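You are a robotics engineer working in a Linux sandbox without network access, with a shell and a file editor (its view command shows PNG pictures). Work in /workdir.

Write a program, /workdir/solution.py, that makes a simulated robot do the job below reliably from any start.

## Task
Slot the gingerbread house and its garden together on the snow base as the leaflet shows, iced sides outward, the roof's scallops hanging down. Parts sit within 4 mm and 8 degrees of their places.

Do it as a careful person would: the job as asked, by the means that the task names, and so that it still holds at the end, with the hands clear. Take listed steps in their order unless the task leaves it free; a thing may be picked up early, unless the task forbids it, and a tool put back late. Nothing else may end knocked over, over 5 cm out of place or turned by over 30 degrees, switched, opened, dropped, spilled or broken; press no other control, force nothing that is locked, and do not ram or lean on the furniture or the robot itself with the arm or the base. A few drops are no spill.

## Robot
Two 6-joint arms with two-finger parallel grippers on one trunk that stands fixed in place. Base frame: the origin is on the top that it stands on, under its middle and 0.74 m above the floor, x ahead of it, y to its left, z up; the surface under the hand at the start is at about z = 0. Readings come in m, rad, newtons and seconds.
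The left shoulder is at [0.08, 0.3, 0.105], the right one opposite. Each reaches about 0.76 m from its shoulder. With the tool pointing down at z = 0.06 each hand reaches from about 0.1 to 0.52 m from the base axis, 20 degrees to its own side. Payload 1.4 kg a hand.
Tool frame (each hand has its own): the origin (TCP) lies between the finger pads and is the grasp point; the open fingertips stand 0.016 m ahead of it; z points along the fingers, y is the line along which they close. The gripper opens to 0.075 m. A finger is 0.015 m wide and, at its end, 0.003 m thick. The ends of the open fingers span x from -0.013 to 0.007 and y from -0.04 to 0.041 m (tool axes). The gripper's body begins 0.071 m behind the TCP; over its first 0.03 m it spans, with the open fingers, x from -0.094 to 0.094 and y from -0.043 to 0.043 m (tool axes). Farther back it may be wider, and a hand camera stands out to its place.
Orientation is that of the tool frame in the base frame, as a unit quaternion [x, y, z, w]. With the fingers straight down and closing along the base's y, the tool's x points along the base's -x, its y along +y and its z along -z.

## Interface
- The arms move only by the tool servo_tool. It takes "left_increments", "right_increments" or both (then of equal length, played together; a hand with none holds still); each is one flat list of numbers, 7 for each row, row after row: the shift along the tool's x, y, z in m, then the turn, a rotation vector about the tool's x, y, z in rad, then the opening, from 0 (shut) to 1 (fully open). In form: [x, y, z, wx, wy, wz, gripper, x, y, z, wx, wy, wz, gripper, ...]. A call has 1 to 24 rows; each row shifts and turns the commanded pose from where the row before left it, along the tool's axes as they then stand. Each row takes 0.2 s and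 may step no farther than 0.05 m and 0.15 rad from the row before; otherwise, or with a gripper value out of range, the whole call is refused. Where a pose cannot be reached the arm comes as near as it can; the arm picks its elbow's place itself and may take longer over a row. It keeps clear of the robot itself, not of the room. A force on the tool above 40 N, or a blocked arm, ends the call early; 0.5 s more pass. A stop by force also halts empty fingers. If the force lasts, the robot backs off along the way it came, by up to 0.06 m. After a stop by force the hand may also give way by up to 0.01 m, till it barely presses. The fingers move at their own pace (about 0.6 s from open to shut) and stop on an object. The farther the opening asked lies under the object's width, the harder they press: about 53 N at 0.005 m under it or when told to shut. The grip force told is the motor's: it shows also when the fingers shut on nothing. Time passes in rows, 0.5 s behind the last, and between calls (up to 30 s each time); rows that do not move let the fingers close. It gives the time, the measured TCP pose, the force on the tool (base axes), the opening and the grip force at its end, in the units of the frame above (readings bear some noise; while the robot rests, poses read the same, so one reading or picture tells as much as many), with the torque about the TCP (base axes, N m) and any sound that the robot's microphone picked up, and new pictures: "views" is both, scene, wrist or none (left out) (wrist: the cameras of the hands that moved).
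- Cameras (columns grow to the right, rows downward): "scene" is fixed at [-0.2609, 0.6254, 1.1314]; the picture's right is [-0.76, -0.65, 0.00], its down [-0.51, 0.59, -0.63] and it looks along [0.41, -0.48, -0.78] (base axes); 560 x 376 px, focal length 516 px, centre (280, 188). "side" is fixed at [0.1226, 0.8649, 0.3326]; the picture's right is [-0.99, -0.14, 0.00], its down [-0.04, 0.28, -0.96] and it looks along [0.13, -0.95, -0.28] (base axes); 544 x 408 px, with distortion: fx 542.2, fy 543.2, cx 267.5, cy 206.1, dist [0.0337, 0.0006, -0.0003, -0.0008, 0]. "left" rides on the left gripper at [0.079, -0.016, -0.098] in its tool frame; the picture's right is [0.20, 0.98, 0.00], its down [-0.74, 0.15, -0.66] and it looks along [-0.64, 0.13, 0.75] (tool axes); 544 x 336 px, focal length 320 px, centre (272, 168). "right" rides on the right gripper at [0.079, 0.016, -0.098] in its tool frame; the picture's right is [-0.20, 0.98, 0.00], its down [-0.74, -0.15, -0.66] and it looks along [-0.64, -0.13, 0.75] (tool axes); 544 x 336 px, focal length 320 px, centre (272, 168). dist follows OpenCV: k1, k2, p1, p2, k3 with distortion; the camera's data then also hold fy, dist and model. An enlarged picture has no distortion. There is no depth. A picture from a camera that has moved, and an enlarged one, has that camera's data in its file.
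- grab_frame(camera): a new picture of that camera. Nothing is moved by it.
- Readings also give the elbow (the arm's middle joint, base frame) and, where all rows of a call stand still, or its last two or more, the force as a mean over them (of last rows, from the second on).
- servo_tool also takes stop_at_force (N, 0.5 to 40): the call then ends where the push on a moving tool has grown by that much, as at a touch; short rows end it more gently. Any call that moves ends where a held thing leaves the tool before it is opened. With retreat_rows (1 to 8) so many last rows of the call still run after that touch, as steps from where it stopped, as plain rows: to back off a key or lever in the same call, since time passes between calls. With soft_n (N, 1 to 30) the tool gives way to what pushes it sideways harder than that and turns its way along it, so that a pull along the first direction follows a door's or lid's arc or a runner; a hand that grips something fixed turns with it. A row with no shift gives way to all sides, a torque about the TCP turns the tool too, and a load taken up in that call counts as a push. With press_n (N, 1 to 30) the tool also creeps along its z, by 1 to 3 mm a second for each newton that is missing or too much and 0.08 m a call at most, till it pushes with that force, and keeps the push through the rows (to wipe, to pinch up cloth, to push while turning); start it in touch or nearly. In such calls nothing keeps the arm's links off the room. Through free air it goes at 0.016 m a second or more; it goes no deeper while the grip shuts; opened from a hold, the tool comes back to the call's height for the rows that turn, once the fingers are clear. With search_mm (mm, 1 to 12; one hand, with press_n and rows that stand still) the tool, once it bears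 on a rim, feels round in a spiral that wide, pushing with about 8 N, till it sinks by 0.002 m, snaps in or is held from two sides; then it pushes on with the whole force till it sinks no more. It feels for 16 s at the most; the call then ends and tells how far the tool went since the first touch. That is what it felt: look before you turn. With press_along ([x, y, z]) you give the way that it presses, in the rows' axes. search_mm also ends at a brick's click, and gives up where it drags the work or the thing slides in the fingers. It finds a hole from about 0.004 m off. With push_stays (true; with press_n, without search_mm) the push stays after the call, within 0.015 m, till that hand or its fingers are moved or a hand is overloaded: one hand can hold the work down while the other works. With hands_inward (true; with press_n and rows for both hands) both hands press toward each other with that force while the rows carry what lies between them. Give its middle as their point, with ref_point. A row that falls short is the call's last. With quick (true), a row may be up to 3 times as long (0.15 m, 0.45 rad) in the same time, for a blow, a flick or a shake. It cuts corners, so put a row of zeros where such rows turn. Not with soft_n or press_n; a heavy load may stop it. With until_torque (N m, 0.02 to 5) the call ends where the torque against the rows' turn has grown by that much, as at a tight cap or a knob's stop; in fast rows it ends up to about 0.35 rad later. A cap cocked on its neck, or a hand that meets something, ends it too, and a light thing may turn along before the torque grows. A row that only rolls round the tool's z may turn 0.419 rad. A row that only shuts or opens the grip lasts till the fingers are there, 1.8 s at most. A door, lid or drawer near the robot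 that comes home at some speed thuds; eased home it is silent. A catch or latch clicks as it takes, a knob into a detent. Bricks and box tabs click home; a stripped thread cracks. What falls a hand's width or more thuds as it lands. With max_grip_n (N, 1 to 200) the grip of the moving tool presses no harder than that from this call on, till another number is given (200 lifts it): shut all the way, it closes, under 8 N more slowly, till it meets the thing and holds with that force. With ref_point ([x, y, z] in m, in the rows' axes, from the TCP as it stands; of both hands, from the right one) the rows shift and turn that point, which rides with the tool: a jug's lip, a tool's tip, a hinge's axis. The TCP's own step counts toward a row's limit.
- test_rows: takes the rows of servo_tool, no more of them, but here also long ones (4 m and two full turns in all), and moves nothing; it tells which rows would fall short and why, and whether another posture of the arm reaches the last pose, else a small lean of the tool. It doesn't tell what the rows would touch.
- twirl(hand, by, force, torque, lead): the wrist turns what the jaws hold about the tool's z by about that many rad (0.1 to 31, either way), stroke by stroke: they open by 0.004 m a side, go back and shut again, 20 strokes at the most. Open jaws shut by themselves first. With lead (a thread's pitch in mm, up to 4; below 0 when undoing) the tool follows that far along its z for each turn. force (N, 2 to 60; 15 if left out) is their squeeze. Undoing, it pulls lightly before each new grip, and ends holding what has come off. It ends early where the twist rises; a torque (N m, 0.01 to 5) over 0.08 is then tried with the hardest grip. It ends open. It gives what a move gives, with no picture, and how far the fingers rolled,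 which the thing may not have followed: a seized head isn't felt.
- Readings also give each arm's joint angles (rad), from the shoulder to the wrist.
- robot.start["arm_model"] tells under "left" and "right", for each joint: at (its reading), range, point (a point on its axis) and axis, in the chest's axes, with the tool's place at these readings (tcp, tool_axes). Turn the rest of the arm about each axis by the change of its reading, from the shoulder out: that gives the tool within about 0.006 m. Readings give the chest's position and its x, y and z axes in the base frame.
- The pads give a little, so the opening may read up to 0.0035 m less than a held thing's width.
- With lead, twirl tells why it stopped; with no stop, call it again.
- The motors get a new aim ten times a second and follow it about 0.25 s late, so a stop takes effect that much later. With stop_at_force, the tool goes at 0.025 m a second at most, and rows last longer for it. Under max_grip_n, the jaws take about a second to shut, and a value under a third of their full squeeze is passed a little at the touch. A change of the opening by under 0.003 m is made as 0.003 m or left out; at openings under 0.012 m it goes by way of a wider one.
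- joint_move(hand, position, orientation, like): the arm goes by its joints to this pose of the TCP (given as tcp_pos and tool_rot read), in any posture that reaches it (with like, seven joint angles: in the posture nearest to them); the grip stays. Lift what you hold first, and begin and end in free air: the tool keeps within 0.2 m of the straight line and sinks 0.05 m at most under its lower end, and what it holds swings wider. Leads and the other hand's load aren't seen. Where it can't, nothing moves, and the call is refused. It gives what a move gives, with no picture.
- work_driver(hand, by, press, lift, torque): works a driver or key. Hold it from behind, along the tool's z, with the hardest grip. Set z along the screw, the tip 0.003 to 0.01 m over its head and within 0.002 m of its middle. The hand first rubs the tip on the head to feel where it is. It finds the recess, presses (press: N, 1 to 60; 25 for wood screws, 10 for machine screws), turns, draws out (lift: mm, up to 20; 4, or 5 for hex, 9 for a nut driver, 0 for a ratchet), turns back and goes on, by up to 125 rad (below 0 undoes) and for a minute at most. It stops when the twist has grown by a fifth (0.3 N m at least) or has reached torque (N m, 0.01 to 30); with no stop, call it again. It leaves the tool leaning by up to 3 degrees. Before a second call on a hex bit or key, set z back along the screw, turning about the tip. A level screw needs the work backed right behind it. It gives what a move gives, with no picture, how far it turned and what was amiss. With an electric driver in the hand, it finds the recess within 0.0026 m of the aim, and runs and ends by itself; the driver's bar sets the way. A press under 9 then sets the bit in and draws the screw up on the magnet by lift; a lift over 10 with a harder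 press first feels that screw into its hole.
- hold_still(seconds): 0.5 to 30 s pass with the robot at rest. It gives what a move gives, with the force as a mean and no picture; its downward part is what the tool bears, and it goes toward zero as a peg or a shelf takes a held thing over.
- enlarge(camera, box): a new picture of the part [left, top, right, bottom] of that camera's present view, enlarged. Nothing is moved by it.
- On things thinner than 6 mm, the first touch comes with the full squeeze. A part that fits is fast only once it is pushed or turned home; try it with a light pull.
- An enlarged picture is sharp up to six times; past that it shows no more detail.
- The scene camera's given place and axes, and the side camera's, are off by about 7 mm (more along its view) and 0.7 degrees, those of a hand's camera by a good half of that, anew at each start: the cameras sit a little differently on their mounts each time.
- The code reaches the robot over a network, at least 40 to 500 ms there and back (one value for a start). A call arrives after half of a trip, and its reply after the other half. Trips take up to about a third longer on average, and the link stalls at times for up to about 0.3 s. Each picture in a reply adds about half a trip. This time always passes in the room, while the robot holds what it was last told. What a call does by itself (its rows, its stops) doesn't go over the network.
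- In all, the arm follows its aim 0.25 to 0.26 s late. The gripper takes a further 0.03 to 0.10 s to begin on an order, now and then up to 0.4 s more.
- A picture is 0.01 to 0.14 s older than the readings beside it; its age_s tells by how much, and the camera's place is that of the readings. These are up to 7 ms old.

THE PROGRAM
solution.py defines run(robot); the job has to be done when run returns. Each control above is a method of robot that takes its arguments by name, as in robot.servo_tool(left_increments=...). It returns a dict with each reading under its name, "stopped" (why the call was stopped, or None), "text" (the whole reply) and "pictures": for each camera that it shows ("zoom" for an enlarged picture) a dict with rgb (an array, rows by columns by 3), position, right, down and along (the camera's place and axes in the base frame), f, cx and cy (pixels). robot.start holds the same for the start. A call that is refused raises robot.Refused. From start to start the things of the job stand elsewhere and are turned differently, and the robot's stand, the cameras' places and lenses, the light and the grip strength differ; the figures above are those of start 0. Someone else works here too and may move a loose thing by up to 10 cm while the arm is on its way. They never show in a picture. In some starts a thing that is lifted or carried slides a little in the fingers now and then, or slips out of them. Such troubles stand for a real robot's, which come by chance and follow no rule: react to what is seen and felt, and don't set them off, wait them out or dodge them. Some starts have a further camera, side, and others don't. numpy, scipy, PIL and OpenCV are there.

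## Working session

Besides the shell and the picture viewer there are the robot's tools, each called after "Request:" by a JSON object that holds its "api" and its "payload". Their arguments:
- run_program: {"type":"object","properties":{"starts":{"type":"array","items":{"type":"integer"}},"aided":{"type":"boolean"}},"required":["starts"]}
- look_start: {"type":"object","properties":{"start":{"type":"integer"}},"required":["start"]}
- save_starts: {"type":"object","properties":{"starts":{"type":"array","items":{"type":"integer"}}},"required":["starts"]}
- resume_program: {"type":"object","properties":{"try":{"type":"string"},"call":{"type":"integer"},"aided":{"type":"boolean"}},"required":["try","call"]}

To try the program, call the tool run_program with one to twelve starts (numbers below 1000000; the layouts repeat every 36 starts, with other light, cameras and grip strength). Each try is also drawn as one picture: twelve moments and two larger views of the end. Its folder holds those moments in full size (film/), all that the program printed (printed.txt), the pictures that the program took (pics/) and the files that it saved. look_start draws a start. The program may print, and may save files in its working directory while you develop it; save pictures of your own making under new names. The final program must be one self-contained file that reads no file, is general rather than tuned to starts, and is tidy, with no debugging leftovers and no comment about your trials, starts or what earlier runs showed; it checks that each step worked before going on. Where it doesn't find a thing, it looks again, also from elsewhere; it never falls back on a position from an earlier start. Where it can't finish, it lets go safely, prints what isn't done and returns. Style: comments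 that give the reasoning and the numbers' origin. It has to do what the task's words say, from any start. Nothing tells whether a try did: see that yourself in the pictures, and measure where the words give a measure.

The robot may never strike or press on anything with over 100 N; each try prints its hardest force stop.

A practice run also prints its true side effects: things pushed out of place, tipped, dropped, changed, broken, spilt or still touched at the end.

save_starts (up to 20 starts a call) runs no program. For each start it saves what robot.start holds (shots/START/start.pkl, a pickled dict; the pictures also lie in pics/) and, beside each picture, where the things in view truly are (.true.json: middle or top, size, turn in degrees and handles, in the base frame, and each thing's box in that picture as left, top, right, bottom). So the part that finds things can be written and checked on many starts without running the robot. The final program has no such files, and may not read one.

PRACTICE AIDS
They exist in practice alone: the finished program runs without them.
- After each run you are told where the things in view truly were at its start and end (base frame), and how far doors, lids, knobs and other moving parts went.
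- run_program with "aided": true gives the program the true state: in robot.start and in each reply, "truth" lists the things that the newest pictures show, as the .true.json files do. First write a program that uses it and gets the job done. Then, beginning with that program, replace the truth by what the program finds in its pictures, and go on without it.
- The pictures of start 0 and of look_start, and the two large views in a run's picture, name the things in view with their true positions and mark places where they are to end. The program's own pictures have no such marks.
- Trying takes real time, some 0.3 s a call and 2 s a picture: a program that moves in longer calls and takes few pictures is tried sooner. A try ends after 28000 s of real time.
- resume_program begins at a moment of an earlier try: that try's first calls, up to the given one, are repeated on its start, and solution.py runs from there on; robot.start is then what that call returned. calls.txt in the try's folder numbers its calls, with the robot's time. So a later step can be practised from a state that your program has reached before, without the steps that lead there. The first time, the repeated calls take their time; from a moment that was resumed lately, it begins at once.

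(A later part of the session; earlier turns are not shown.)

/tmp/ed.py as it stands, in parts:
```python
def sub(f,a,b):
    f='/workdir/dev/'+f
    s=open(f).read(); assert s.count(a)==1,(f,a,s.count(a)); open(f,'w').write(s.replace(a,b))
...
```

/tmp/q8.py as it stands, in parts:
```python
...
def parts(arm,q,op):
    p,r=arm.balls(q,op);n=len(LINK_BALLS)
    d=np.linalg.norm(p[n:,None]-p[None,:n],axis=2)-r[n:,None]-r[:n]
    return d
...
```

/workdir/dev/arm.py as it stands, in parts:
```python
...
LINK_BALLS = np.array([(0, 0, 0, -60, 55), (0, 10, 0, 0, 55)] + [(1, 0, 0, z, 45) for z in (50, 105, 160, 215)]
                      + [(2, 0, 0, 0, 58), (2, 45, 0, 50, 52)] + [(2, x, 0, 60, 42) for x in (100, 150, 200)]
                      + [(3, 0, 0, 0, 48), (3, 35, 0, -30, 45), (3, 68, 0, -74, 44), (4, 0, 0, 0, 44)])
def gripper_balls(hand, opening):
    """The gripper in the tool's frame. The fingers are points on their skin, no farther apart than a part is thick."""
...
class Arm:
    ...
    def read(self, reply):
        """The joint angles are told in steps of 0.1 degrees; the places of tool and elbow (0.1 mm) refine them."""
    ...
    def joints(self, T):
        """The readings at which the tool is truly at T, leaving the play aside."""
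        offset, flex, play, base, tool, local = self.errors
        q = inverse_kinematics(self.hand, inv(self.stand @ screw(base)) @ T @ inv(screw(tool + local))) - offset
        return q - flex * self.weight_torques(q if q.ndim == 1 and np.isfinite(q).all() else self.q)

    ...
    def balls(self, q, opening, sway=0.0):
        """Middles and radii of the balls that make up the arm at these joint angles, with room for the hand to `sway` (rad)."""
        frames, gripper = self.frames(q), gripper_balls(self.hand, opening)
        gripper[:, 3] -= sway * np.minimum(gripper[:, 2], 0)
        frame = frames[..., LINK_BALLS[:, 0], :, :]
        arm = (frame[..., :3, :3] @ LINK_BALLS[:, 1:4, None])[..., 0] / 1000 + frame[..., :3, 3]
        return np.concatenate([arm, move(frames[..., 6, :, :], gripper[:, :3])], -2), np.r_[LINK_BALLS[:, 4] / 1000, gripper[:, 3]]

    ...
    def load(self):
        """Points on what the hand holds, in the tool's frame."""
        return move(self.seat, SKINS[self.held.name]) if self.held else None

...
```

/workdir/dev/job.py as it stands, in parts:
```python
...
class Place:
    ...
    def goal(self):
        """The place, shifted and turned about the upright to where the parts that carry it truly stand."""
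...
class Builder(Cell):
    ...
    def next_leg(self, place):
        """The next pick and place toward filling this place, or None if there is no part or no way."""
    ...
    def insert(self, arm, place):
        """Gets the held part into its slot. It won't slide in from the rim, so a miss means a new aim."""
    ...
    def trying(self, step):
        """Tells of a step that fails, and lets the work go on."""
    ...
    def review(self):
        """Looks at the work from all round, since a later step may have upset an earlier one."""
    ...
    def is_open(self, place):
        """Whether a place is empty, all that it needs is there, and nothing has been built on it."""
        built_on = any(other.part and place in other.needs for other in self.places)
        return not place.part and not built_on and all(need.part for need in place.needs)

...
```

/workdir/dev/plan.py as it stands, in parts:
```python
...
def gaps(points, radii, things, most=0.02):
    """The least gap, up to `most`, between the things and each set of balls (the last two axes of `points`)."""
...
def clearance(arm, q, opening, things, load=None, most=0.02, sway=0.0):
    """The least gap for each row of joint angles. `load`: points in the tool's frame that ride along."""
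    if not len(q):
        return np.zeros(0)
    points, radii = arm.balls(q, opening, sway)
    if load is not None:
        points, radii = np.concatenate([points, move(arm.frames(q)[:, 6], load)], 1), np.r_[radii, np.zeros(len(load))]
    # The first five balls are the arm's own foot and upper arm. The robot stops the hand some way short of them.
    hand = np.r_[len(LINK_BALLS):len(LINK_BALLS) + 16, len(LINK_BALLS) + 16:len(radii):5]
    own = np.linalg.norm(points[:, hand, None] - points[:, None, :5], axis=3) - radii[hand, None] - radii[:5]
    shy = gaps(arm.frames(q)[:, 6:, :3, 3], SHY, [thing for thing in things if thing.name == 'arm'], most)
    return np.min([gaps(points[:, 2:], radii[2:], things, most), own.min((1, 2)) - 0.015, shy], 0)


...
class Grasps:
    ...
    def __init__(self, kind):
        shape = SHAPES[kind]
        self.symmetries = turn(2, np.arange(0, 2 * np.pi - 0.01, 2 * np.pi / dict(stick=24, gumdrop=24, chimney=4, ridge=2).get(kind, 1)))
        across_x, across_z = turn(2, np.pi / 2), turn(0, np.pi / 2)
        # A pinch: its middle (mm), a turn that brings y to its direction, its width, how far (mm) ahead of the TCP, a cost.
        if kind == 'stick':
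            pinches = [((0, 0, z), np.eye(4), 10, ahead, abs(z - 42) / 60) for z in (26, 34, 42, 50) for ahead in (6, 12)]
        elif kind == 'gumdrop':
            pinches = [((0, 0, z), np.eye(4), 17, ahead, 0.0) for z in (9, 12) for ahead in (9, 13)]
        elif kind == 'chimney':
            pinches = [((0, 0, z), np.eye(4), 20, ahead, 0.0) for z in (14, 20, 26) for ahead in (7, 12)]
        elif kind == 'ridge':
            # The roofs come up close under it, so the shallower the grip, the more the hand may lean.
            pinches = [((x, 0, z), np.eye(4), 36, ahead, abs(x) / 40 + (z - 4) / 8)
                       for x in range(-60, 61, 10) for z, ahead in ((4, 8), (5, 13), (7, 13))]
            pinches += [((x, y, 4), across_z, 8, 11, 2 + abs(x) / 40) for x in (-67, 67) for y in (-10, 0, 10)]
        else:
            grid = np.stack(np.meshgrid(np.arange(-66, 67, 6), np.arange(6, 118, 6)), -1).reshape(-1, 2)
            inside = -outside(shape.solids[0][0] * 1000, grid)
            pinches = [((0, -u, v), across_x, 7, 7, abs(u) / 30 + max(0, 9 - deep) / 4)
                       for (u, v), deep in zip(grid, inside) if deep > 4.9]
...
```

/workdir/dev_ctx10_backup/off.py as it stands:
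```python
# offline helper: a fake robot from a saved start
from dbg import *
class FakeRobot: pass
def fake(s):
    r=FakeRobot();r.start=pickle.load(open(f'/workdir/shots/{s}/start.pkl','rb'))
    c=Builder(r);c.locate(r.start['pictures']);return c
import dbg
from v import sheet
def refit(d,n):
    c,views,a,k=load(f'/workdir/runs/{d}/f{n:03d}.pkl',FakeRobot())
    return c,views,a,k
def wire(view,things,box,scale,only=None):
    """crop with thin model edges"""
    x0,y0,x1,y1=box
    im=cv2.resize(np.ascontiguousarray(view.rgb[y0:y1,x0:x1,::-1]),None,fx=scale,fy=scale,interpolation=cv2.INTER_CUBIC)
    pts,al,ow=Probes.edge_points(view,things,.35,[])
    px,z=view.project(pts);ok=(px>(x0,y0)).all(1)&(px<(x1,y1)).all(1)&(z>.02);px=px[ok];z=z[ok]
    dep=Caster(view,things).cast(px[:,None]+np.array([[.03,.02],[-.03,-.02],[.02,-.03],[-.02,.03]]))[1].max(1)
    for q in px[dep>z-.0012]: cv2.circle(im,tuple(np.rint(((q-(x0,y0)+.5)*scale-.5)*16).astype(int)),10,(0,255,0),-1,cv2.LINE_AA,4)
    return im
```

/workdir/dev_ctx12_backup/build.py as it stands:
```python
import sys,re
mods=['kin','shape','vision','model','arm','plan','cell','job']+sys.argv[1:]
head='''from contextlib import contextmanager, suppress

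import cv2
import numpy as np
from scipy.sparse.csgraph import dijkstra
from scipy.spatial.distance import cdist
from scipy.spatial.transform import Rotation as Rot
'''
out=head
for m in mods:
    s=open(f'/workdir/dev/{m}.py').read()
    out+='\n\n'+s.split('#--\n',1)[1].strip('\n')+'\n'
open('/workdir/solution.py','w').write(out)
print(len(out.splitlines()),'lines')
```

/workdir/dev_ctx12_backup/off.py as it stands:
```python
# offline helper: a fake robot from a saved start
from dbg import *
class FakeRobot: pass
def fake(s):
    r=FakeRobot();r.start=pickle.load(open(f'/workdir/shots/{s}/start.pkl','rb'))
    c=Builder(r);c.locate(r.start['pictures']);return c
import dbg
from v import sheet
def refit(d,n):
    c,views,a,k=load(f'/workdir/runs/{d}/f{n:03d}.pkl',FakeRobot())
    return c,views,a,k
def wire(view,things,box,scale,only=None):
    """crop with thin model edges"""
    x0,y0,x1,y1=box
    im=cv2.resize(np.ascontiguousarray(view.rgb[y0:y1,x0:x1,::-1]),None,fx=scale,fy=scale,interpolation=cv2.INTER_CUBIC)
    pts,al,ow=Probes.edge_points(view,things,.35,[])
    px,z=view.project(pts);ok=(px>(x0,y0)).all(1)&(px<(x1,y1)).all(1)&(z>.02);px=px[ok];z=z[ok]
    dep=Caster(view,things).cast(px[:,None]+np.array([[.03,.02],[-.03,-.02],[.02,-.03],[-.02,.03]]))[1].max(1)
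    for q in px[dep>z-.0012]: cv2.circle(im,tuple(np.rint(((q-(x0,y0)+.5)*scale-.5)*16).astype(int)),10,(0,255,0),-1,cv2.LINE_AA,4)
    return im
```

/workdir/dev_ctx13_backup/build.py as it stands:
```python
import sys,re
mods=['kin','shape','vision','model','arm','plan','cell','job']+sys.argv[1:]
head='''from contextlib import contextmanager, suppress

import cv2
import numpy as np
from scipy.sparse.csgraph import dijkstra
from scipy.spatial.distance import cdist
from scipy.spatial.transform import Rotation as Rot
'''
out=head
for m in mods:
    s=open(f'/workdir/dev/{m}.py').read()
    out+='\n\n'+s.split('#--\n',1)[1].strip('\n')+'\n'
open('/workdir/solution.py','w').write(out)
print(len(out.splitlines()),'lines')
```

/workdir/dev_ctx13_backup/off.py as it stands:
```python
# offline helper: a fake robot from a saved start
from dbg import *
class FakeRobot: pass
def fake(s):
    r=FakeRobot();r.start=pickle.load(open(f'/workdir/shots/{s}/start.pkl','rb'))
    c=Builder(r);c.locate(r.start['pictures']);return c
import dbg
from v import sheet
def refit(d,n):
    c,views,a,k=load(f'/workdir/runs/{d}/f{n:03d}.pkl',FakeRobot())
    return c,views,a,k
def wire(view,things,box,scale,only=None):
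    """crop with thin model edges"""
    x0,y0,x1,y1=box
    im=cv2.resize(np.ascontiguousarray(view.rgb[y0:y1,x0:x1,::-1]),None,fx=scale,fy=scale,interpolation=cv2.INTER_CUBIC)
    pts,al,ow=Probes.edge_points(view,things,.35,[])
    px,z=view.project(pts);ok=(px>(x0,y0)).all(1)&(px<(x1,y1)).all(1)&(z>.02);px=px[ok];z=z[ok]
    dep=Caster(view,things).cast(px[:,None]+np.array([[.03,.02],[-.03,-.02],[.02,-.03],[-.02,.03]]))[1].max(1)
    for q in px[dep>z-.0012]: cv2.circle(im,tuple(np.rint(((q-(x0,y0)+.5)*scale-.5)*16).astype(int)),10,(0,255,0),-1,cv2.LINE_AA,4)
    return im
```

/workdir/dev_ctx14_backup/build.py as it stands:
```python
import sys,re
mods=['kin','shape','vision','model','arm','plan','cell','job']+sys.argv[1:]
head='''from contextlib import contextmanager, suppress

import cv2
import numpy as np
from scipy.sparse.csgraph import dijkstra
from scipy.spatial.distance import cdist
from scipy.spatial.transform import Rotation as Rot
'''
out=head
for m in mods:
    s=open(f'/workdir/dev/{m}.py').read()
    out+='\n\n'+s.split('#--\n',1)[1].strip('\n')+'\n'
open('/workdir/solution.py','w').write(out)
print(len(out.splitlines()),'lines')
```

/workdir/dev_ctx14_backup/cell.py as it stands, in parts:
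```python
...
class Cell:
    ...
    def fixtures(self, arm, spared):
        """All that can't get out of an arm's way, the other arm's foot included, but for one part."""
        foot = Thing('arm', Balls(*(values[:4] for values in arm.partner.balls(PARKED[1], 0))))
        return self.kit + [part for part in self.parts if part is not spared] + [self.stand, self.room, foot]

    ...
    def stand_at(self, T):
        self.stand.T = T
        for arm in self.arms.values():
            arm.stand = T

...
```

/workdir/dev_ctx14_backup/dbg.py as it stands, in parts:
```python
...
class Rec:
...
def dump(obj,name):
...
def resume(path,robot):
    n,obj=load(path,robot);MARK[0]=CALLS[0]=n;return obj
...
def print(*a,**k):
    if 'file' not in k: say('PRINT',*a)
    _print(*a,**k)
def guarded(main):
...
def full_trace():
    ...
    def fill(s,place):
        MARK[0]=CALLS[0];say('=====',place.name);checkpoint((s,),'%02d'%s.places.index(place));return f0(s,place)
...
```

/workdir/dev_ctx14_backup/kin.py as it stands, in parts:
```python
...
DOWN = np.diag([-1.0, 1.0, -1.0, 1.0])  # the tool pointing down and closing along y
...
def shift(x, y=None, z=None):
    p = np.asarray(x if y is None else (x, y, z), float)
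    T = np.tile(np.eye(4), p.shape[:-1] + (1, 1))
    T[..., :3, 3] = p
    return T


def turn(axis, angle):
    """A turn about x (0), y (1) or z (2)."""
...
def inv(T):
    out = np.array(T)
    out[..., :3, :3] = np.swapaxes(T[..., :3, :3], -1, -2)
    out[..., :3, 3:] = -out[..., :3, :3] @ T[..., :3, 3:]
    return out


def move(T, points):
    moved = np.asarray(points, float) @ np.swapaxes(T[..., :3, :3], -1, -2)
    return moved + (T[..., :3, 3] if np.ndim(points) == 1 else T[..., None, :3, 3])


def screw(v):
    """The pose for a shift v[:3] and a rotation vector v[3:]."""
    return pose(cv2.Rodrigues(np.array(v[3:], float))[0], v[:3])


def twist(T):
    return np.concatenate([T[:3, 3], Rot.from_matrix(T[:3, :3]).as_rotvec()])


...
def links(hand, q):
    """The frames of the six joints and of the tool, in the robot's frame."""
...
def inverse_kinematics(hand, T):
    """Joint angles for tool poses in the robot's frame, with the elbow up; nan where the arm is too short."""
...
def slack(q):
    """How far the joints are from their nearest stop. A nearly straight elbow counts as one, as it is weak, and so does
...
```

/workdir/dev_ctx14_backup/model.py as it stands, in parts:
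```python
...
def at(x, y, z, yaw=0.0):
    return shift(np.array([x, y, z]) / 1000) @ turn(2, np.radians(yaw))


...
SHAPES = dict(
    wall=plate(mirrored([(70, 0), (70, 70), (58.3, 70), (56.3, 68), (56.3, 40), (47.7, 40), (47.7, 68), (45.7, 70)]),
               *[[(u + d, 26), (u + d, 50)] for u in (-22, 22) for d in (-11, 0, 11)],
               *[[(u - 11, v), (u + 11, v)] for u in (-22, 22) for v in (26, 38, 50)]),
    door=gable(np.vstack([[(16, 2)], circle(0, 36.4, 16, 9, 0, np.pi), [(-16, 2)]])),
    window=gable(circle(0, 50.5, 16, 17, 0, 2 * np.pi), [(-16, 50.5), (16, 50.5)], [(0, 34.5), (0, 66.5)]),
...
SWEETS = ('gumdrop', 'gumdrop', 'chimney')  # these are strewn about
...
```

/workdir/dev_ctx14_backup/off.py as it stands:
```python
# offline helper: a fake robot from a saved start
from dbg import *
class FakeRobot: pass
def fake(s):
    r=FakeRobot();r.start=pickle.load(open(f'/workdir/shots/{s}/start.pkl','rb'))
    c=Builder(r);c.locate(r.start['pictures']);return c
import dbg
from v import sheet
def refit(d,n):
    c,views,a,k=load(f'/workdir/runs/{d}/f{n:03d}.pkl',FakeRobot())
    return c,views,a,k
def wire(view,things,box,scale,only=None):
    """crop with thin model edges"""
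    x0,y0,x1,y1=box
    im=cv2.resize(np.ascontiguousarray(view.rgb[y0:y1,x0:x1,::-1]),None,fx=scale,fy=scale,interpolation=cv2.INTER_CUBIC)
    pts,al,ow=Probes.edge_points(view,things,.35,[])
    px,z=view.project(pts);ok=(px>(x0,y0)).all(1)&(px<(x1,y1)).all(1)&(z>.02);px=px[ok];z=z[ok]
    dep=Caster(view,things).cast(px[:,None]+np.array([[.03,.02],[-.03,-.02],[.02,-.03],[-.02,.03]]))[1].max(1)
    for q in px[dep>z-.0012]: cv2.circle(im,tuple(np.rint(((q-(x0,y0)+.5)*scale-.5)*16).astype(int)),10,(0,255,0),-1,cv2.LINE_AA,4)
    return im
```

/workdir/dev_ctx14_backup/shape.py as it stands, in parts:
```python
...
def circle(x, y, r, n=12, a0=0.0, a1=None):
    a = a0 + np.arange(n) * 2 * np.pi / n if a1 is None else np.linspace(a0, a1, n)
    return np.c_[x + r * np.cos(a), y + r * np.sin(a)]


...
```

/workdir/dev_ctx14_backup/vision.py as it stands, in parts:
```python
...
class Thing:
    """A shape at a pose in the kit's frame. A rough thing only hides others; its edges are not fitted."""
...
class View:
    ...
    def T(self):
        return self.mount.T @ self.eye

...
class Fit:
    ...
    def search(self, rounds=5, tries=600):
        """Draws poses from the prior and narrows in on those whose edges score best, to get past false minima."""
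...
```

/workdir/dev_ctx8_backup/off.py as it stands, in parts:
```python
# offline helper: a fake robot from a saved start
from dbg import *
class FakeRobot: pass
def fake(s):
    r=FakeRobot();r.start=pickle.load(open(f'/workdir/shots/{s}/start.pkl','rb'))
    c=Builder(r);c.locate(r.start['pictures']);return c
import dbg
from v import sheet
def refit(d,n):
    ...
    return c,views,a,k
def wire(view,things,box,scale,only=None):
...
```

```bash
cd /workdir/dev; cat > /tmp/e3.py <<'E'
exec(open('/tmp/ed.py').read())
sub('plan.py',"""for z in (9, 12) for ahead in (9, 13)]
""","""for z in (9, 12) for ahead in (9, 13)]
            # One that lies can also be taken by its ends, if need be from above the board's edge beside it.
            pinches += [((0, 0, 10.3), across_z, 21.5, ahead, ahead / 10) for ahead in (12, 17.5)]
""")
sub('plan.py',"""for z in (14, 20, 26) for ahead in (7, 12)]
""","""for z in (14, 20, 26) for ahead in (7, 12)]
            pinches += [((0, 0, 18), across_z, 36, 12, 0.5)]
""")
E
python3 /tmp/e3.py; cat > /tmp/h7.py <<'E'
import sys,warnings;sys.path.insert(0,'/workdir/dev');warnings.simplefilter('ignore')
from off import *
def go(b,place,N=4):
    s=''
    for n in range(N):
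        t=time.time();leg=b.next_leg(place)
        if not leg: return s+' NONE %.0fs'%(time.time()-t)
        a=leg.arm;T=leg.part.T@leg.grasp
        g=clearance(a,a.joints(T)[None],leg.opening,b.fixtures(a,leg.part),most=0.02)[0]
        s+=' | %s w%.0f tilt%.0f gap %.1f %.0fs'%(a.hand[0],leg.width*1e3,np.degrees(np.arccos(-T[2,2])),g*1e3,time.time()-t);leg.part.T=leg.place.goal()
        if leg.place is place: return s
    return s+' LOOP'
for kind,k in (('gumdrop',7),('chimney',9)):
  for x,y,yaw in eval(sys.argv[1]):
    n,(b,)=load('/workdir/runs/061_start18/c_07.pkl',FakeRobot())
    for p in b.places: p.failed=[]
    if len(sys.argv)>2: b.stand_at(shift(*eval(sys.argv[2]),0))
    b.parts=[p for p in b.parts if p.name not in SWEETS];b.lost=[]
    off=5 if kind=='gumdrop' else 13
    p=Thing(kind,SHAPES[kind],at(x,y,SHAPES[kind].high[0]*1000,yaw)@shift(off/1000,0,0)@turn(1,np.pi/2));b.parts.append(p)
    print(kind,x,y,yaw,go(b,b.places[k]),flush=True)
E
(python3 /tmp/h7.py "[(210,-352,175),(210,-300,180),(210,-217,186)]" > /tmp/o1 2>&1 &  python3 /tmp/h7.py "[(210,-390,200),(240,-395,-90),(500,-200,0)]" >/tmp/o2 2>&1; wait); cat /tmp/o1 /tmp/o2 | cut -c1-200
```

```text
gumdrop 210 -352 175  | r w22 tilt0 gap 1.3 73s | r w17 tilt30 gap 3.3 72s
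gumdrop 210 -300 180  | r w22 tilt15 gap 1.4 77s | r w17 tilt30 gap 3.5 74s
gumdrop 210 -217 186  | r w17 tilt15 gap 1.8 75s | r w17 tilt30 gap 3.5 39s
chimney 210 -352 175  NONE 7s
chimney 210 -300 180  NONE 8s
chimney 210 -217 186  | r w36 tilt15 gap 4.0 4s | r w20 tilt0 gap 5.6 0s
gumdrop 210 -390 200  | r w17 tilt0 gap 5.9 71s | r w17 tilt30 gap 3.5 70s
gumdrop 240 -395 -90  | r w17 tilt15 gap 4.3 76s | r w17 tilt30 gap 3.5 75s
gumdrop 500 -200 0  NONE 74s
chimney 210 -390 200  | r w20 tilt0 gap 5.8 6s | r w20 tilt0 gap 5.6 1s
chimney 240 -395 -90  | r w36 tilt0 gap 3.6 6s | r w20 tilt0 gap 5.9 0s
chimney 500 -200 0  NONE 11s
```

```bash
cd /workdir; ls shots | tr '\n' ' '; python3 - <<'E'
import glob,json,numpy as np,cv2
im=np.full((620,900,3),255,np.uint8)
def P(x,y): return (int((-y+20)*1.7),int((560-x)*1.4))
cv2.rectangle(im,P(500,0),P(210,-395),(0,0,0),1)
for x,y,l in [(400,-200,84),(475,-200,84),(320,-155,38),(320,-240,38),(240,-155,38),(240,-245,38)]: cv2.rectangle(im,P(x+12,y+l),P(x-12,y-l),(0,128,200),1)
cv2.rectangle(im,P(473,-331),P(367,-359),(0,128,200),1);cv2.rectangle(im,P(480,0),P(220,-85),(200,200,200),1)
for d in sorted(glob.glob('shots/*'),key=lambda d:int(d.split('/')[1])):
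    T={}
    for f in glob.glob(d+'/pics/*.true.json'):
        J=json.load(open(f));J=J if isinstance(J,list) else J.get('things',J)
        for t in J:
            m=t.get('middle') or t.get('top');T[(t['name'],tuple(m))]=1
    w=[m for n,m in T if 'door gable' in n]
    if not w: continue
    o=np.array(w[0])*1e3-(400,-200,71);s=d.split('/')[1]
    out=[]
    for n,m in T:
        if 'gumdrop' in n or 'chimney' in n:
            p=np.array(m)*1e3-o;out.append(('G' if 'gum' in n else 'C')+str(p.round().astype(int).tolist()))
            cv2.circle(im,P(*p[:2]),6,(0,0,255) if 'gum' in n else (90,50,0),-1);cv2.putText(im,s,P(p[0],p[1]-4),0,.4,(0,0,0))
    print(s,(-o[:2]).round(),*out)
cv2.imwrite('/tmp/sw.png',im)
E
```

```text
0 1 10 11 12 13 14 15 16 17 18 19 2 3 36 37 38 4 45 5 6 7 8 Traceback (most recent call last):
  File "<stdin>", line 12, in <module>
TypeError: 'NoneType' object is not iterable
```

View /tmp/sw.png

```text
The path /tmp/sw.png does not exist. Please provide a valid path.
```

```bash
cd /workdir; f=$(ls shots/18/pics/*.true.json | head -1); ls shots/18/pics; head -c 500 $f
```

```text
000_left.json
000_left.png
000_left.true.json
000_right.json
000_right.png
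000_right.true.json
000_scene.json
000_scene.png
000_scene.true.json
000_side.json
000_side.png
000_side.true.json
{"time_s": 0.0, "things": [{"name": "gingerbread side wall", "centre": [0.24, 0.25, 0.047], "size": [0.14, 0.007, 0.07], "yaw": -90.0, "tilt": 0, "foot_top_z": [0.012, 0.082]}, {"name": "gingerbread side wall", "centre": [0.31, 0.25, 0.047], "size": [0.14, 0.007, 0.07], "yaw": -90.0, "tilt": 0, "foot_top_z": [0.012, 0.082]}, {"name": "gingerbread door gable", "centre": [0.4, -0.2, 0.071], "size": [0.148, 0.007, 0.118], "yaw": -90.0, "tilt": 0, "foot_top_z": [0.012, 0.13]}, {"name": "gingerbread 
```

```bash
cd /workdir; cat > /tmp/sw.py <<'E'
import glob,json,numpy as np,cv2
im=np.full((620,800,3),255,np.uint8)
def P(x,y): return (int((-y+10)*1.7),int((560-x)*1.4))
cv2.rectangle(im,P(500,0),P(210,-395),(0,0,0),1)
for x,y,l in [(400,-200,84),(475,-200,84),(320,-155,38),(320,-240,38),(240,-155,38),(240,-245,38)]: cv2.rectangle(im,P(x+12,y+l),P(x-12,y-l),(0,128,200),1)
cv2.rectangle(im,P(473,-331),P(367,-359),(0,128,200),1);cv2.rectangle(im,P(480,0),P(220,-85),(200,200,200),1)
for d in sorted(glob.glob('shots/*'),key=lambda d:int(d.split('/')[1])):
    T={}
    for f in glob.glob(d+'/pics/*.true.json'):
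        for t in json.load(open(f))['things']: T[(t['name'],tuple(t['centre']))]=t.get('tilt')
    w=[m for n,m in T if 'door gable' in n]
    if not w: continue
    o=np.array(w[0])*1e3-(400,-200,71);s=d.split('/')[1]
    out=[]
    for (n,m),tilt in T.items():
        if 'gumdrop' in n or 'chimney' in n:
            p=np.array(m)*1e3-o;out.append(('G' if 'gum' in n else 'C')+str(p.round().astype(int).tolist())+(f't{tilt}' if tilt else ''))
            cv2.circle(im,P(*p[:2]),6,(0,0,255) if 'gum' in n else (90,50,0),-1);cv2.putText(im,s,P(p[0],p[1]-4),0,.4,(0,0,0))
    print(s,(-o[:2]).round(),*out)
cv2.imwrite('/tmp/sw.png',im)
E
python3 /tmp/sw.py
```

```text
0 [-0. -0.] C[290, -421, 10]t90 G[371, -233, 20] G[486, -354, 20]
1 [-0. -0.] C[220, -331, 27] G[278, -219, 20] G[367, -204, 20]
2 [ 50. 100.] C[335, -372, 27] G[288, -248, 20] G[352, -187, 20]
3 [ -0. -50.] C[368, -223, 27] G[331, -292, 20] G[295, -381, 20]
4 [-0. -0.] C[276, -197, 27] G[372, -219, 20] G[291, -290, 20]
5 [-0. -0.] C[470, -305, 27] G[344, -333, 20] G[293, -240, 20]
6 [-0. -0.] C[452, -310, 27] G[201, -137, 11] G[280, -121, 20]
7 [-0. -0.] C[178, -190, 10]t90 G[359, -208, 20] G[276, -183, 20]
8 [-0. -0.] C[352, -333, 27] G[270, -346, 20] G[213, -317, 20]
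10 [-0. -0.] C[373, -315, 27] G[358, -270, 20] G[376, -378, 20]
11 [-0. -0.] C[405, -424, 10]t90 G[486, -404, 11] G[271, -270, 20]
12 [-0. -0.] C[281, -342, 27] G[471, -390, 20] G[319, -344, 20]
13 [-0. -0.] C[179, -217, 10]t90 G[303, -301, 20] G[489, -304, 20]
14 [-0. -0.] C[177, -143, 10]t90 G[282, -368, 20] G[441, -404, 11]
15 [-0. -0.] C[494, -345, 27] G[439, -216, 20] G[370, -271, 20]
16 [ -0. -50.] C[183, -174, 10]t90 G[490, -404, 11] G[363, -297, 20]
17 [ -0. -50.] C[396, -389, 27] G[498, -333, 20] G[361, -136, 20]
18 [-0. -0.] C[439, -426, 10]t90 G[195, -351, 8]t92 G[523, -306, 8]t92
19 [ -0. -50.] C[256, -334, 27] G[353, -231, 20] G[369, -154, 20]
36 [-0. -0.] C[290, -421, 10]t90 G[371, -233, 20] G[486, -354, 20]
37 [-0. -0.] C[220, -331, 27] G[278, -219, 20] G[367, -204, 20]
38 [ 50. 100.] C[335, -372, 27] G[288, -248, 20]
45 [ 50. 100.] C[116, -345, 18] G[462, -383, 20]
```

View /tmp/sw.png

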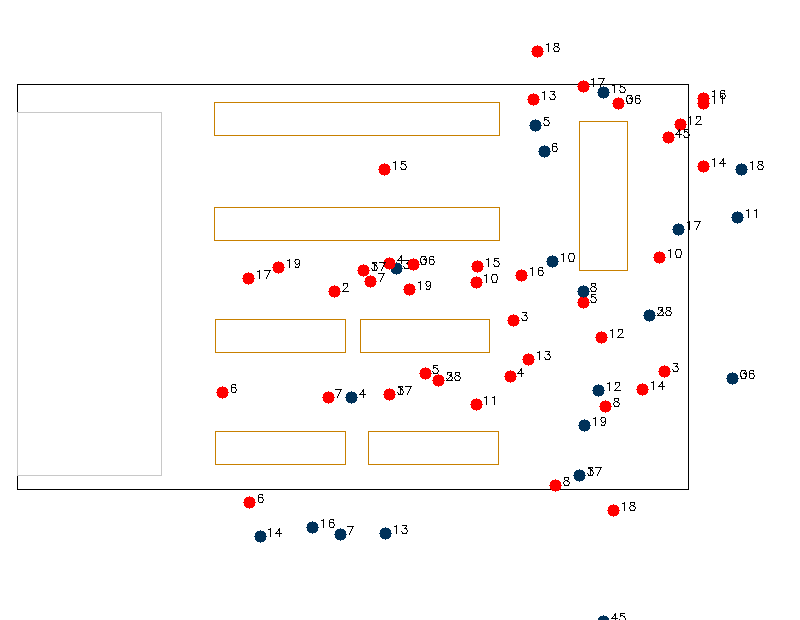

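```bash
cd /workdir/dev; cat > x.py <<'E'
from dbg import *
#--
def main(robot):
    b=Builder(robot);a=b.arms['right'];rng=np.random.default_rng(1);out=[]
    base=np.array([.06,-.3,0])
    while len(out)<400:
        az=np.radians(rng.uniform(-45,70));z=rng.uniform(.015,.04) if len(out)<300 else rng.uniform(.05,.25)
        w=rng.normal(size=3)*(.3,.3,0)*(1 if len(out)<300 else 2)
        R=screw(np.r_[0,0,0,w])@turn(2,rng.uniform(-np.pi,np.pi))@DOWN
        u=np.array([np.cos(az),np.sin(az),0])
        P=np.array([shift(base+u*r+(0,0,z))@R for r in np.linspace(.24,.08,21)])
        q=inverse_kinematics('right',P)
        if slack(q[:8]).min()<.05: continue
        rows=[];c=a.command
        q0=a.q
        for T in [links('right',q0+(q[0]-q0)*s)[6] for s in (1/3,2/3)]+list(P):
            r=twist(inv(c)@T).round(4);c=c@screw(r);rows+=[*r,0.45]
        try: t=robot.test_rows(right_increments=[float(x) for x in rows])['text']
        except robot.Refused as e: t='REF '+str(e)
        out.append((P,q,t))
    pickle.dump(out,open('own.pkl','wb'))
    for o in out[:4]: print(o[2][:400])
run=guarded(main);LIMIT[0]=1000
E
python3 build.py dbg x
```

```text
2349 lines
```

Request:
{"api": "run_program", "payload": {"starts": [0]}}

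```text
start 0: the program ran to its end; ended at 72 s after 400 calls; force stops 0; side effects: none; picture: runs/062_start0/film.png
truly, at the start (base frame, m): gingerbread side wall middle [0.24, 0.25, 0.047], turned -90.0 degrees; gingerbread side wall middle [0.31, 0.25, 0.047], turned -90.0 degrees; gingerbread door gable middle [0.4, -0.2, 0.071], turned -90.0 degrees; gingerbread window gable middle [0.475, -0.2, 0.071], turned -90.0 degrees; gingerbread roof panel middle [0.39, 0.25, 0.045], turned -90.0 degrees; gingerbread roof panel middle [0.465, 0.25, 0.045], turned -90.0 degrees; gingerbread ridge strip middle [0.3, 0.392, 0.026], turned -90.0 degrees; gingerbread chimney middle [0.29, -0.421, 0.01], turned -2.0 degrees; gumdrop middle [0.371, -0.233, 0.02], turned -55.0 degrees; peppermint stick middle [0.385, -0.345, 0.042], turned -90.0 degrees; gingerbread fence middle [0.24, -0.155, 0.03], turned -90.0 degrees; gumdrop middle [0.486, -0.354, 0.02], turned -74.0 degrees; peppermint stick middle [0.455, -0.345, 0.042], turned -90.0 degrees; gingerbread fence middle [0.24, -0.245, 0.03], turned -90.0 degrees; gingerbread fir tree middle [0.32, -0.155, 0.05], turned -90.0 degrees; gingerbread man middle [0.32, -0.24, 0.047], turned -90.0 degrees
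truly, at the end (base frame, m): gingerbread side wall middle [0.24, 0.25, 0.047], turned -90.0 degrees; gingerbread side wall middle [0.31, 0.25, 0.047], turned -90.0 degrees; gingerbread door gable middle [0.4, -0.2, 0.071], turned -90.0 degrees; gingerbread window gable middle [0.475, -0.2, 0.071], turned -90.0 degrees; gingerbread roof panel middle [0.39, 0.25, 0.045], turned -90.0 degrees; gingerbread roof panel middle [0.465, 0.25, 0.045], turned -90.0 degrees; gingerbread ridge strip middle [0.3, 0.392, 0.026], turned -90.0 degrees; gingerbread chimney middle [0.29, -0.421, 0.01], turned -2.0 degrees; gumdrop middle [0.371, -0.233, 0.02], turned -55.0 degrees; peppermint stick middle [0.385, -0.345, 0.042], turned -90.0 degrees; gingerbread fence middle [0.24, -0.155, 0.03], turned -90.0 degrees; gumdrop middle [0.486, -0.354, 0.02], turned -74.0 degrees; peppermint stick middle [0.455, -0.345, 0.042], turned -90.0 degrees; gingerbread fence middle [0.24, -0.245, 0.03], turned -90.0 degrees; gingerbread fir tree middle [0.32, -0.155, 0.05], turned -90.0 degrees; gingerbread man middle [0.32, -0.24, 0.047], turned -90.0 degrees
right hand would fall short: row 19, 20, 21, 22, 23 (row 19: the arm would meet the robot's body; short by 0.01 m and 0.0 rad; no clear posture reaches the last pose from here)
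right hand would fall short: row 22, 23 (row 22: the arm would meet the robot's body; short by 0.009 m and 0.0 rad; no clear posture reaches the last pose from here; it does with the tool turned by [-0.227, 0.14, 0.035] rad about the base axes)
every row is in reach
right hand would fall short: row 13, 14, 15, 16, 17, 18, 19, 20, 21, 22, 23 (row 13: the arm would meet the robot's body; short by 0.01 m and 0.0 rad; no clear posture reaches the last pose from here)
```

```bash
cd /workdir/dev; cat > /tmp/h8.py <<'E'
import sys,re,warnings;sys.path.insert(0,'/workdir/dev');warnings.simplefilter('ignore')
from off import *
O=pickle.load(open('/workdir/runs/062_start0/own.pkl','rb'))
r=FakeRobot();r.start=pickle.load(open('/workdir/shots/0/start.pkl','rb'));b=Builder(r);a=b.arms['right'];a.errors=a.errors*0
B=[]
for P,q,t in O:
    m=re.search(r'\(row (\d+): (.*?); short by ([\d.]+) m',t)
    if m and 'body' in m.group(2) and int(m.group(1))>4:
        k=int(m.group(1))-3;short=float(m.group(3));T=P[k].copy();T[:3,3]+=(P[0,:3,3]-P[1,:3,3])/.008*min(short,.012)
        B.append((inverse_kinematics('right',T),T))
    elif m and 'body' not in m.group(2): pass
Q=np.array([x[0] for x in B]);print(len(Q));pickle.dump(B,open('/tmp/ownb.pkl','wb'))
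pts,rad=a.balls(Q,0.034);n=len(LINK_BALLS)
hand=np.r_[n:n+16,n+16:len(rad):5]
D=np.linalg.norm(pts[:,hand,None]-pts[:,None,:5],axis=3)-rad[hand,None]-rad[:5]
own=D.min((1,2))*1e3;idx=np.array([np.unravel_index(d.argmin(),d.shape) for d in D])
print(np.percentile(own,[0,5,25,50,75,95,100]))
G=gripper_balls('right',.034)*1e3
for key in sorted({tuple(i) for i in idx}):
    s=(idx==key).all(1)
    if s.sum()>2: print(G[hand[key[0]]-n].round(),LINK_BALLS[key[1]],s.sum(),np.percentile(own[s],[0,50,100]).round())
E
python3 /tmp/h8.py
```

```text
341
[-22.4 -16.   -8.9  10.9  22.7  40.4  70.8]
[-78. -23. -83.  25.] [ 0 10  0  0 55] 10 [-0. 25. 40.]
[-78.  23. -83.  25.] [ 0 10  0  0 55] 21 [ 5. 24. 64.]
[-45. -23. -83.  25.] [ 0 10  0  0 55] 14 [ 8. 23. 69.]
[-45.  23. -83.  25.] [ 0 10  0  0 55] 14 [12. 23. 61.]
[-12. -23. -83.  25.] [ 0 10  0  0 55] 43 [-7. 15. 59.]
[-12.  23. -83.  25.] [ 0 10  0  0 55] 33 [-1. 20. 45.]
[ -44.    0. -135.   36.] [ 0 10  0  0 55] 7 [-11.   2.  22.]
[  89.   18. -107.   25.] [ 0 10  0  0 55] 82 [-17.  -9.  30.]
[  89.   18. -107.   25.] [ 1  0  0 50 45] 49 [-18. -11.  29.]
[  89.   18. -107.   25.] [  1   0   0 105  45] 14 [-22. -16.  24.]
[  20.    4. -126.   14.] [ 0 10  0  0 55] 3 [-13. -13.  -7.]
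[ 7. 21.  5.  0.] [  0   0   0 -60  55] 5 [18. 22. 71.]
[ 7. 21.  5.  0.] [ 0 10  0  0 55] 5 [23. 25. 26.]
[ -5.  40. -52.   0.] [ 0 10  0  0 55] 4 [24. 26. 59.]
[  6. -41. -52.   0.] [ 0 10  0  0 55] 29 [ 1. 20. 62.]
```

```bash
cd /workdir/dev; cat > /tmp/h9.py <<'E'
import sys,re,warnings;sys.path.insert(0,'/workdir/dev');warnings.simplefilter('ignore')
from off import *
from scipy.optimize import least_squares
B=pickle.load(open('/tmp/ownb.pkl','rb'));Q=np.array([x[0] for x in B]);T=np.array([x[1] for x in B]);ok=np.isfinite(Q).all(1);Q,T=Q[ok],T[ok]
F=links('right',Q)
def seg(P,a,b):
    d=b-a;t=np.clip(((P-a[:,None])*d[:,None]).sum(-1)/(d*d).sum(-1)[:,None],0,1);return np.linalg.norm(P-a[:,None]-t[...,None]*d[:,None],axis=2).min(1)
def model(p,parts=False):
    p=p/1e3;N=len(T)
    ax=move(T,np.c_[np.zeros((12,2)),np.linspace(p[0],-0.15,12)]);cam=move(T,np.array([[p[1],p[2],p[3]]]));bar=move(T,np.c_[np.linspace(-p[10],p[10],7),np.zeros(7),np.full(7,p[11])])
    c0=np.tile((.06+p[12],-.3,0.0),(N,1));c1=c0+(0,0,p[4]);u0,u1=F[:,1,:3,3],F[:,2,:3,3]
    t=np.array([seg(ax,c0,c1)-p[5],seg(ax,u0,u1)-p[6],seg(cam,c0,c1)-p[7],seg(cam,u0,u1)-p[8],seg(bar,c0,c1)-p[9]])*1e3
    return t if parts else t.min(0)
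best=None
for s in range(12):
    p=np.array([0,80,16,-100,105,120,110,85,70,100,60,-80,0.])+np.random.default_rng(s).normal(size=13)*8*(s>0)
    r=least_squares(model,p,loss='soft_l1',f_scale=3)
    if best is None or r.cost<best.cost: best=r
print(best.x.round(),np.percentile(model(best.x),[0,2,10,50,90,95,98,100]),np.bincount(model(best.x,True).argmin(0)))
v=(T[:,2,2]<-.97)&(T[:,2,3]<.045);r=np.hypot(T[:,0,3]-.06,T[:,1,3]+.3)*1e3
u=np.c_[T[:,0,3]-.06,T[:,1,3]+.3];ang=np.degrees(np.angle((T[:,0,0]+1j*T[:,1,0])/(u@(1,1j))));lean=np.degrees(np.arcsin((T[:,:2,2]*u).sum(1)/r*1e3))
for k in np.argsort(np.abs(ang)):
    if v[k]: print('(%.0f,%.0f:%.0f)'%(ang[k],lean[k],r[k]),end=' ')
E
python3 /tmp/h9.py
```

```text
[ -49.   85.   18. -116.  -19.  218.   89.  161.   62.  100.   44. -135.  -82.] [-49.  -34.8 -17.4   0.3  16.4  23.4  37.9  61.5] [225  25   3  88]
(-55,-10:146) (-64,7:200) (-65,-0:140) (66,-1:144) (-69,11:158) (70,10:142) (71,-2:158) (71,-5:133) (-72,0:144) (73,-5:133) (-73,-2:145) (-74,0:132) (-74,-11:123) (75,-6:128) (76,6:146) (-76,0:170) (-77,-10:125) (82,6:140) (-86,9:165) (-91,-9:117) (-95,-11:140) (-96,6:161) (97,1:133) (99,-7:127) (99,-6:124) (100,-7:124) (101,-6:122) (-102,11:137) (-105,-4:116) (106,3:134) (-107,5:132) (-109,10:137) (111,10:138) (116,-5:117) (-117,-4:116) (117,4:123) (-118,3:130) (118,-5:110) (122,3:117) (-122,-5:118) (123,10:131) (-123,6:130) (126,-11:98) (126,5:112) (-128,-1:117) (129,10:122) (129,-3:98) (-130,-2:111) (-133,5:159) (136,1:98) (-137,-6:107) (139,-1:98) (140,6:111) (-143,-10:122) (144,2:97) (-150,-2:157) (151,8:109) (151,9:114) (152,5:118) (-155,2:168) (-156,-6:151) (-157,-8:144) (159,-2:124) (-159,-13:132) (161,-0:117) (162,-5:121) (-162,-5:155) (-165,2:167) (-167,-11:144) (-171,8:182) (-174,7:181) (174,6:167) (-174,4:174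) (176,10:174) (-176,1:163) (-177,8:179) (178,2:169) (180,-6:139) 
```

```bash
cd /workdir/dev; cat > /tmp/e4.py <<'E'
exec(open('/tmp/ed.py').read())
sub('plan.py',"""    # The first five balls are the arm's own foot and upper arm. The robot stops the hand some way short of them.
""","""    # The first five balls are the arm's own foot and upper arm. The robot stops the gripper about 15 mm short of them,
    # but lets the camera's balls (11 to 15) come right up.
""")
sub('plan.py',"""    shy = gaps(""","""    own[:, 11:16] += 0.02
    shy = gaps(""")
E
python3 /tmp/e4.py; cat > x_res.py <<'E'
from dbg import *
#--
full_trace()
def main(robot):
    b,=resume('/workdir/runs/@RUN/c_@CK.pkl',robot)
    for p in b.places: p.failed=getattr(p,'failed',[])
    for p in b.places[:@UPTO]:
        if b.is_open(p): b.fill(p)
    with b.trying('review'): b.review()
    print([p.name for p in b.places if not p.part])
run=guarded(main)
E
sed 's/@RUN/061_start18/; s/@CK/07/; s/@UPTO/12/' x_res.py > x.py; python3 build.py dbg x; grep -n "^618\|^ *618" ../runs/061_start18/calls.txt | cut -c1-100; python3 /tmp/h7.py "[(210,-217,186),(210,-250,180)]" 2>&1 | grep chimney
```

```text
2339 lines
618:618 938.2 s grab_frame
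chimney 210 -217 186  | r w20 tilt0 gap 5.8 4s | r w20 tilt0 gap 5.9 0s
chimney 210 -250 180  | r w36 tilt15 gap 5.0 4s | r w20 tilt0 gap 5.6 0s
```

Request:
{"api": "resume_program", "payload": {"try": "061_start18", "call": 618}}

```text
start 18: the program ran to its end; ended at 1857 s after 458 calls; force stops 0; side effects: none; picture: runs/063_start18/film.png
truly, at the start (base frame, m): gingerbread side wall middle [0.24, 0.25, 0.047], turned -90.0 degrees; gingerbread side wall middle [0.31, 0.25, 0.047], turned -90.0 degrees; gingerbread door gable middle [0.4, -0.2, 0.071], turned -90.0 degrees; gingerbread window gable middle [0.475, -0.2, 0.071], turned -90.0 degrees; gingerbread roof panel middle [0.39, 0.25, 0.045], turned -90.0 degrees; gingerbread roof panel middle [0.465, 0.25, 0.045], turned -90.0 degrees; gingerbread ridge strip middle [0.3, 0.392, 0.026], turned -90.0 degrees; gingerbread chimney middle [0.439, -0.426, 0.01], turned -6.0 degrees; gumdrop middle [0.195, -0.351, 0.008], turned 83.0 degrees; peppermint stick middle [0.385, -0.345, 0.042], turned -90.0 degrees; gingerbread fence middle [0.24, -0.155, 0.03], turned -90.0 degrees; gumdrop middle [0.523, -0.306, 0.008], turned 101.0 degrees; peppermint stick middle [0.455, -0.345, 0.042], turned -90.0 degrees; gingerbread fence middle [0.24, -0.245, 0.03], turned -90.0 degrees; gingerbread fir tree middle [0.32, -0.155, 0.05], turned -90.0 degrees; gingerbread man middle [0.32, -0.24, 0.047], turned -90.0 degrees
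truly, at the end (base frame, m): gingerbread side wall middle [0.394, -0.019, 0.052], turned 0.0 degrees; gingerbread side wall middle [0.394, 0.071, 0.052], turned -180.0 degrees; gingerbread door gable middle [0.342, 0.026, 0.086], turned -90.0 degrees; gingerbread window gable middle [0.446, 0.026, 0.086], turned 90.0 degrees; gingerbread roof panel middle [0.394, 0.067, 0.106], turned -180.0 degrees; gingerbread roof panel middle [0.394, -0.015, 0.106], turned 0.0 degrees; gingerbread ridge strip middle [0.395, 0.026, 0.14], turned -90.0 degrees; gingerbread chimney middle [0.396, 0.026, 0.159], turned 90.0 degrees; gumdrop middle [0.309, -0.34, 0.017], turned 88.0 degrees; peppermint stick middle [0.302, 0.05, 0.047], turned -165.0 degrees; gingerbread fence middle [0.24, -0.155, 0.03], turned -90.0 degrees; gumdrop middle [0.427, 0.026, 0.152], turned 119.0 degrees; peppermint stick middle [0.301, -0.001, 0.047], turned -179.0 degrees; gingerbread fence middle [0.24, -0.245, 0.03], turned -90.0 degrees; gingerbread fir tree middle [0.32, -0.155, 0.05], turned -90.0 degrees; gingerbread man middle [0.32, -0.24, 0.047], turned -90.0 degrees
front gumdrop: the part has moved
front gumdrop: the part has moved
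front gumdrop: the part has moved
front gumdrop: the part has moved
front gumdrop: the part has moved
['front gumdrop', 'tree', 'man', 'left fence', 'right fence']
```

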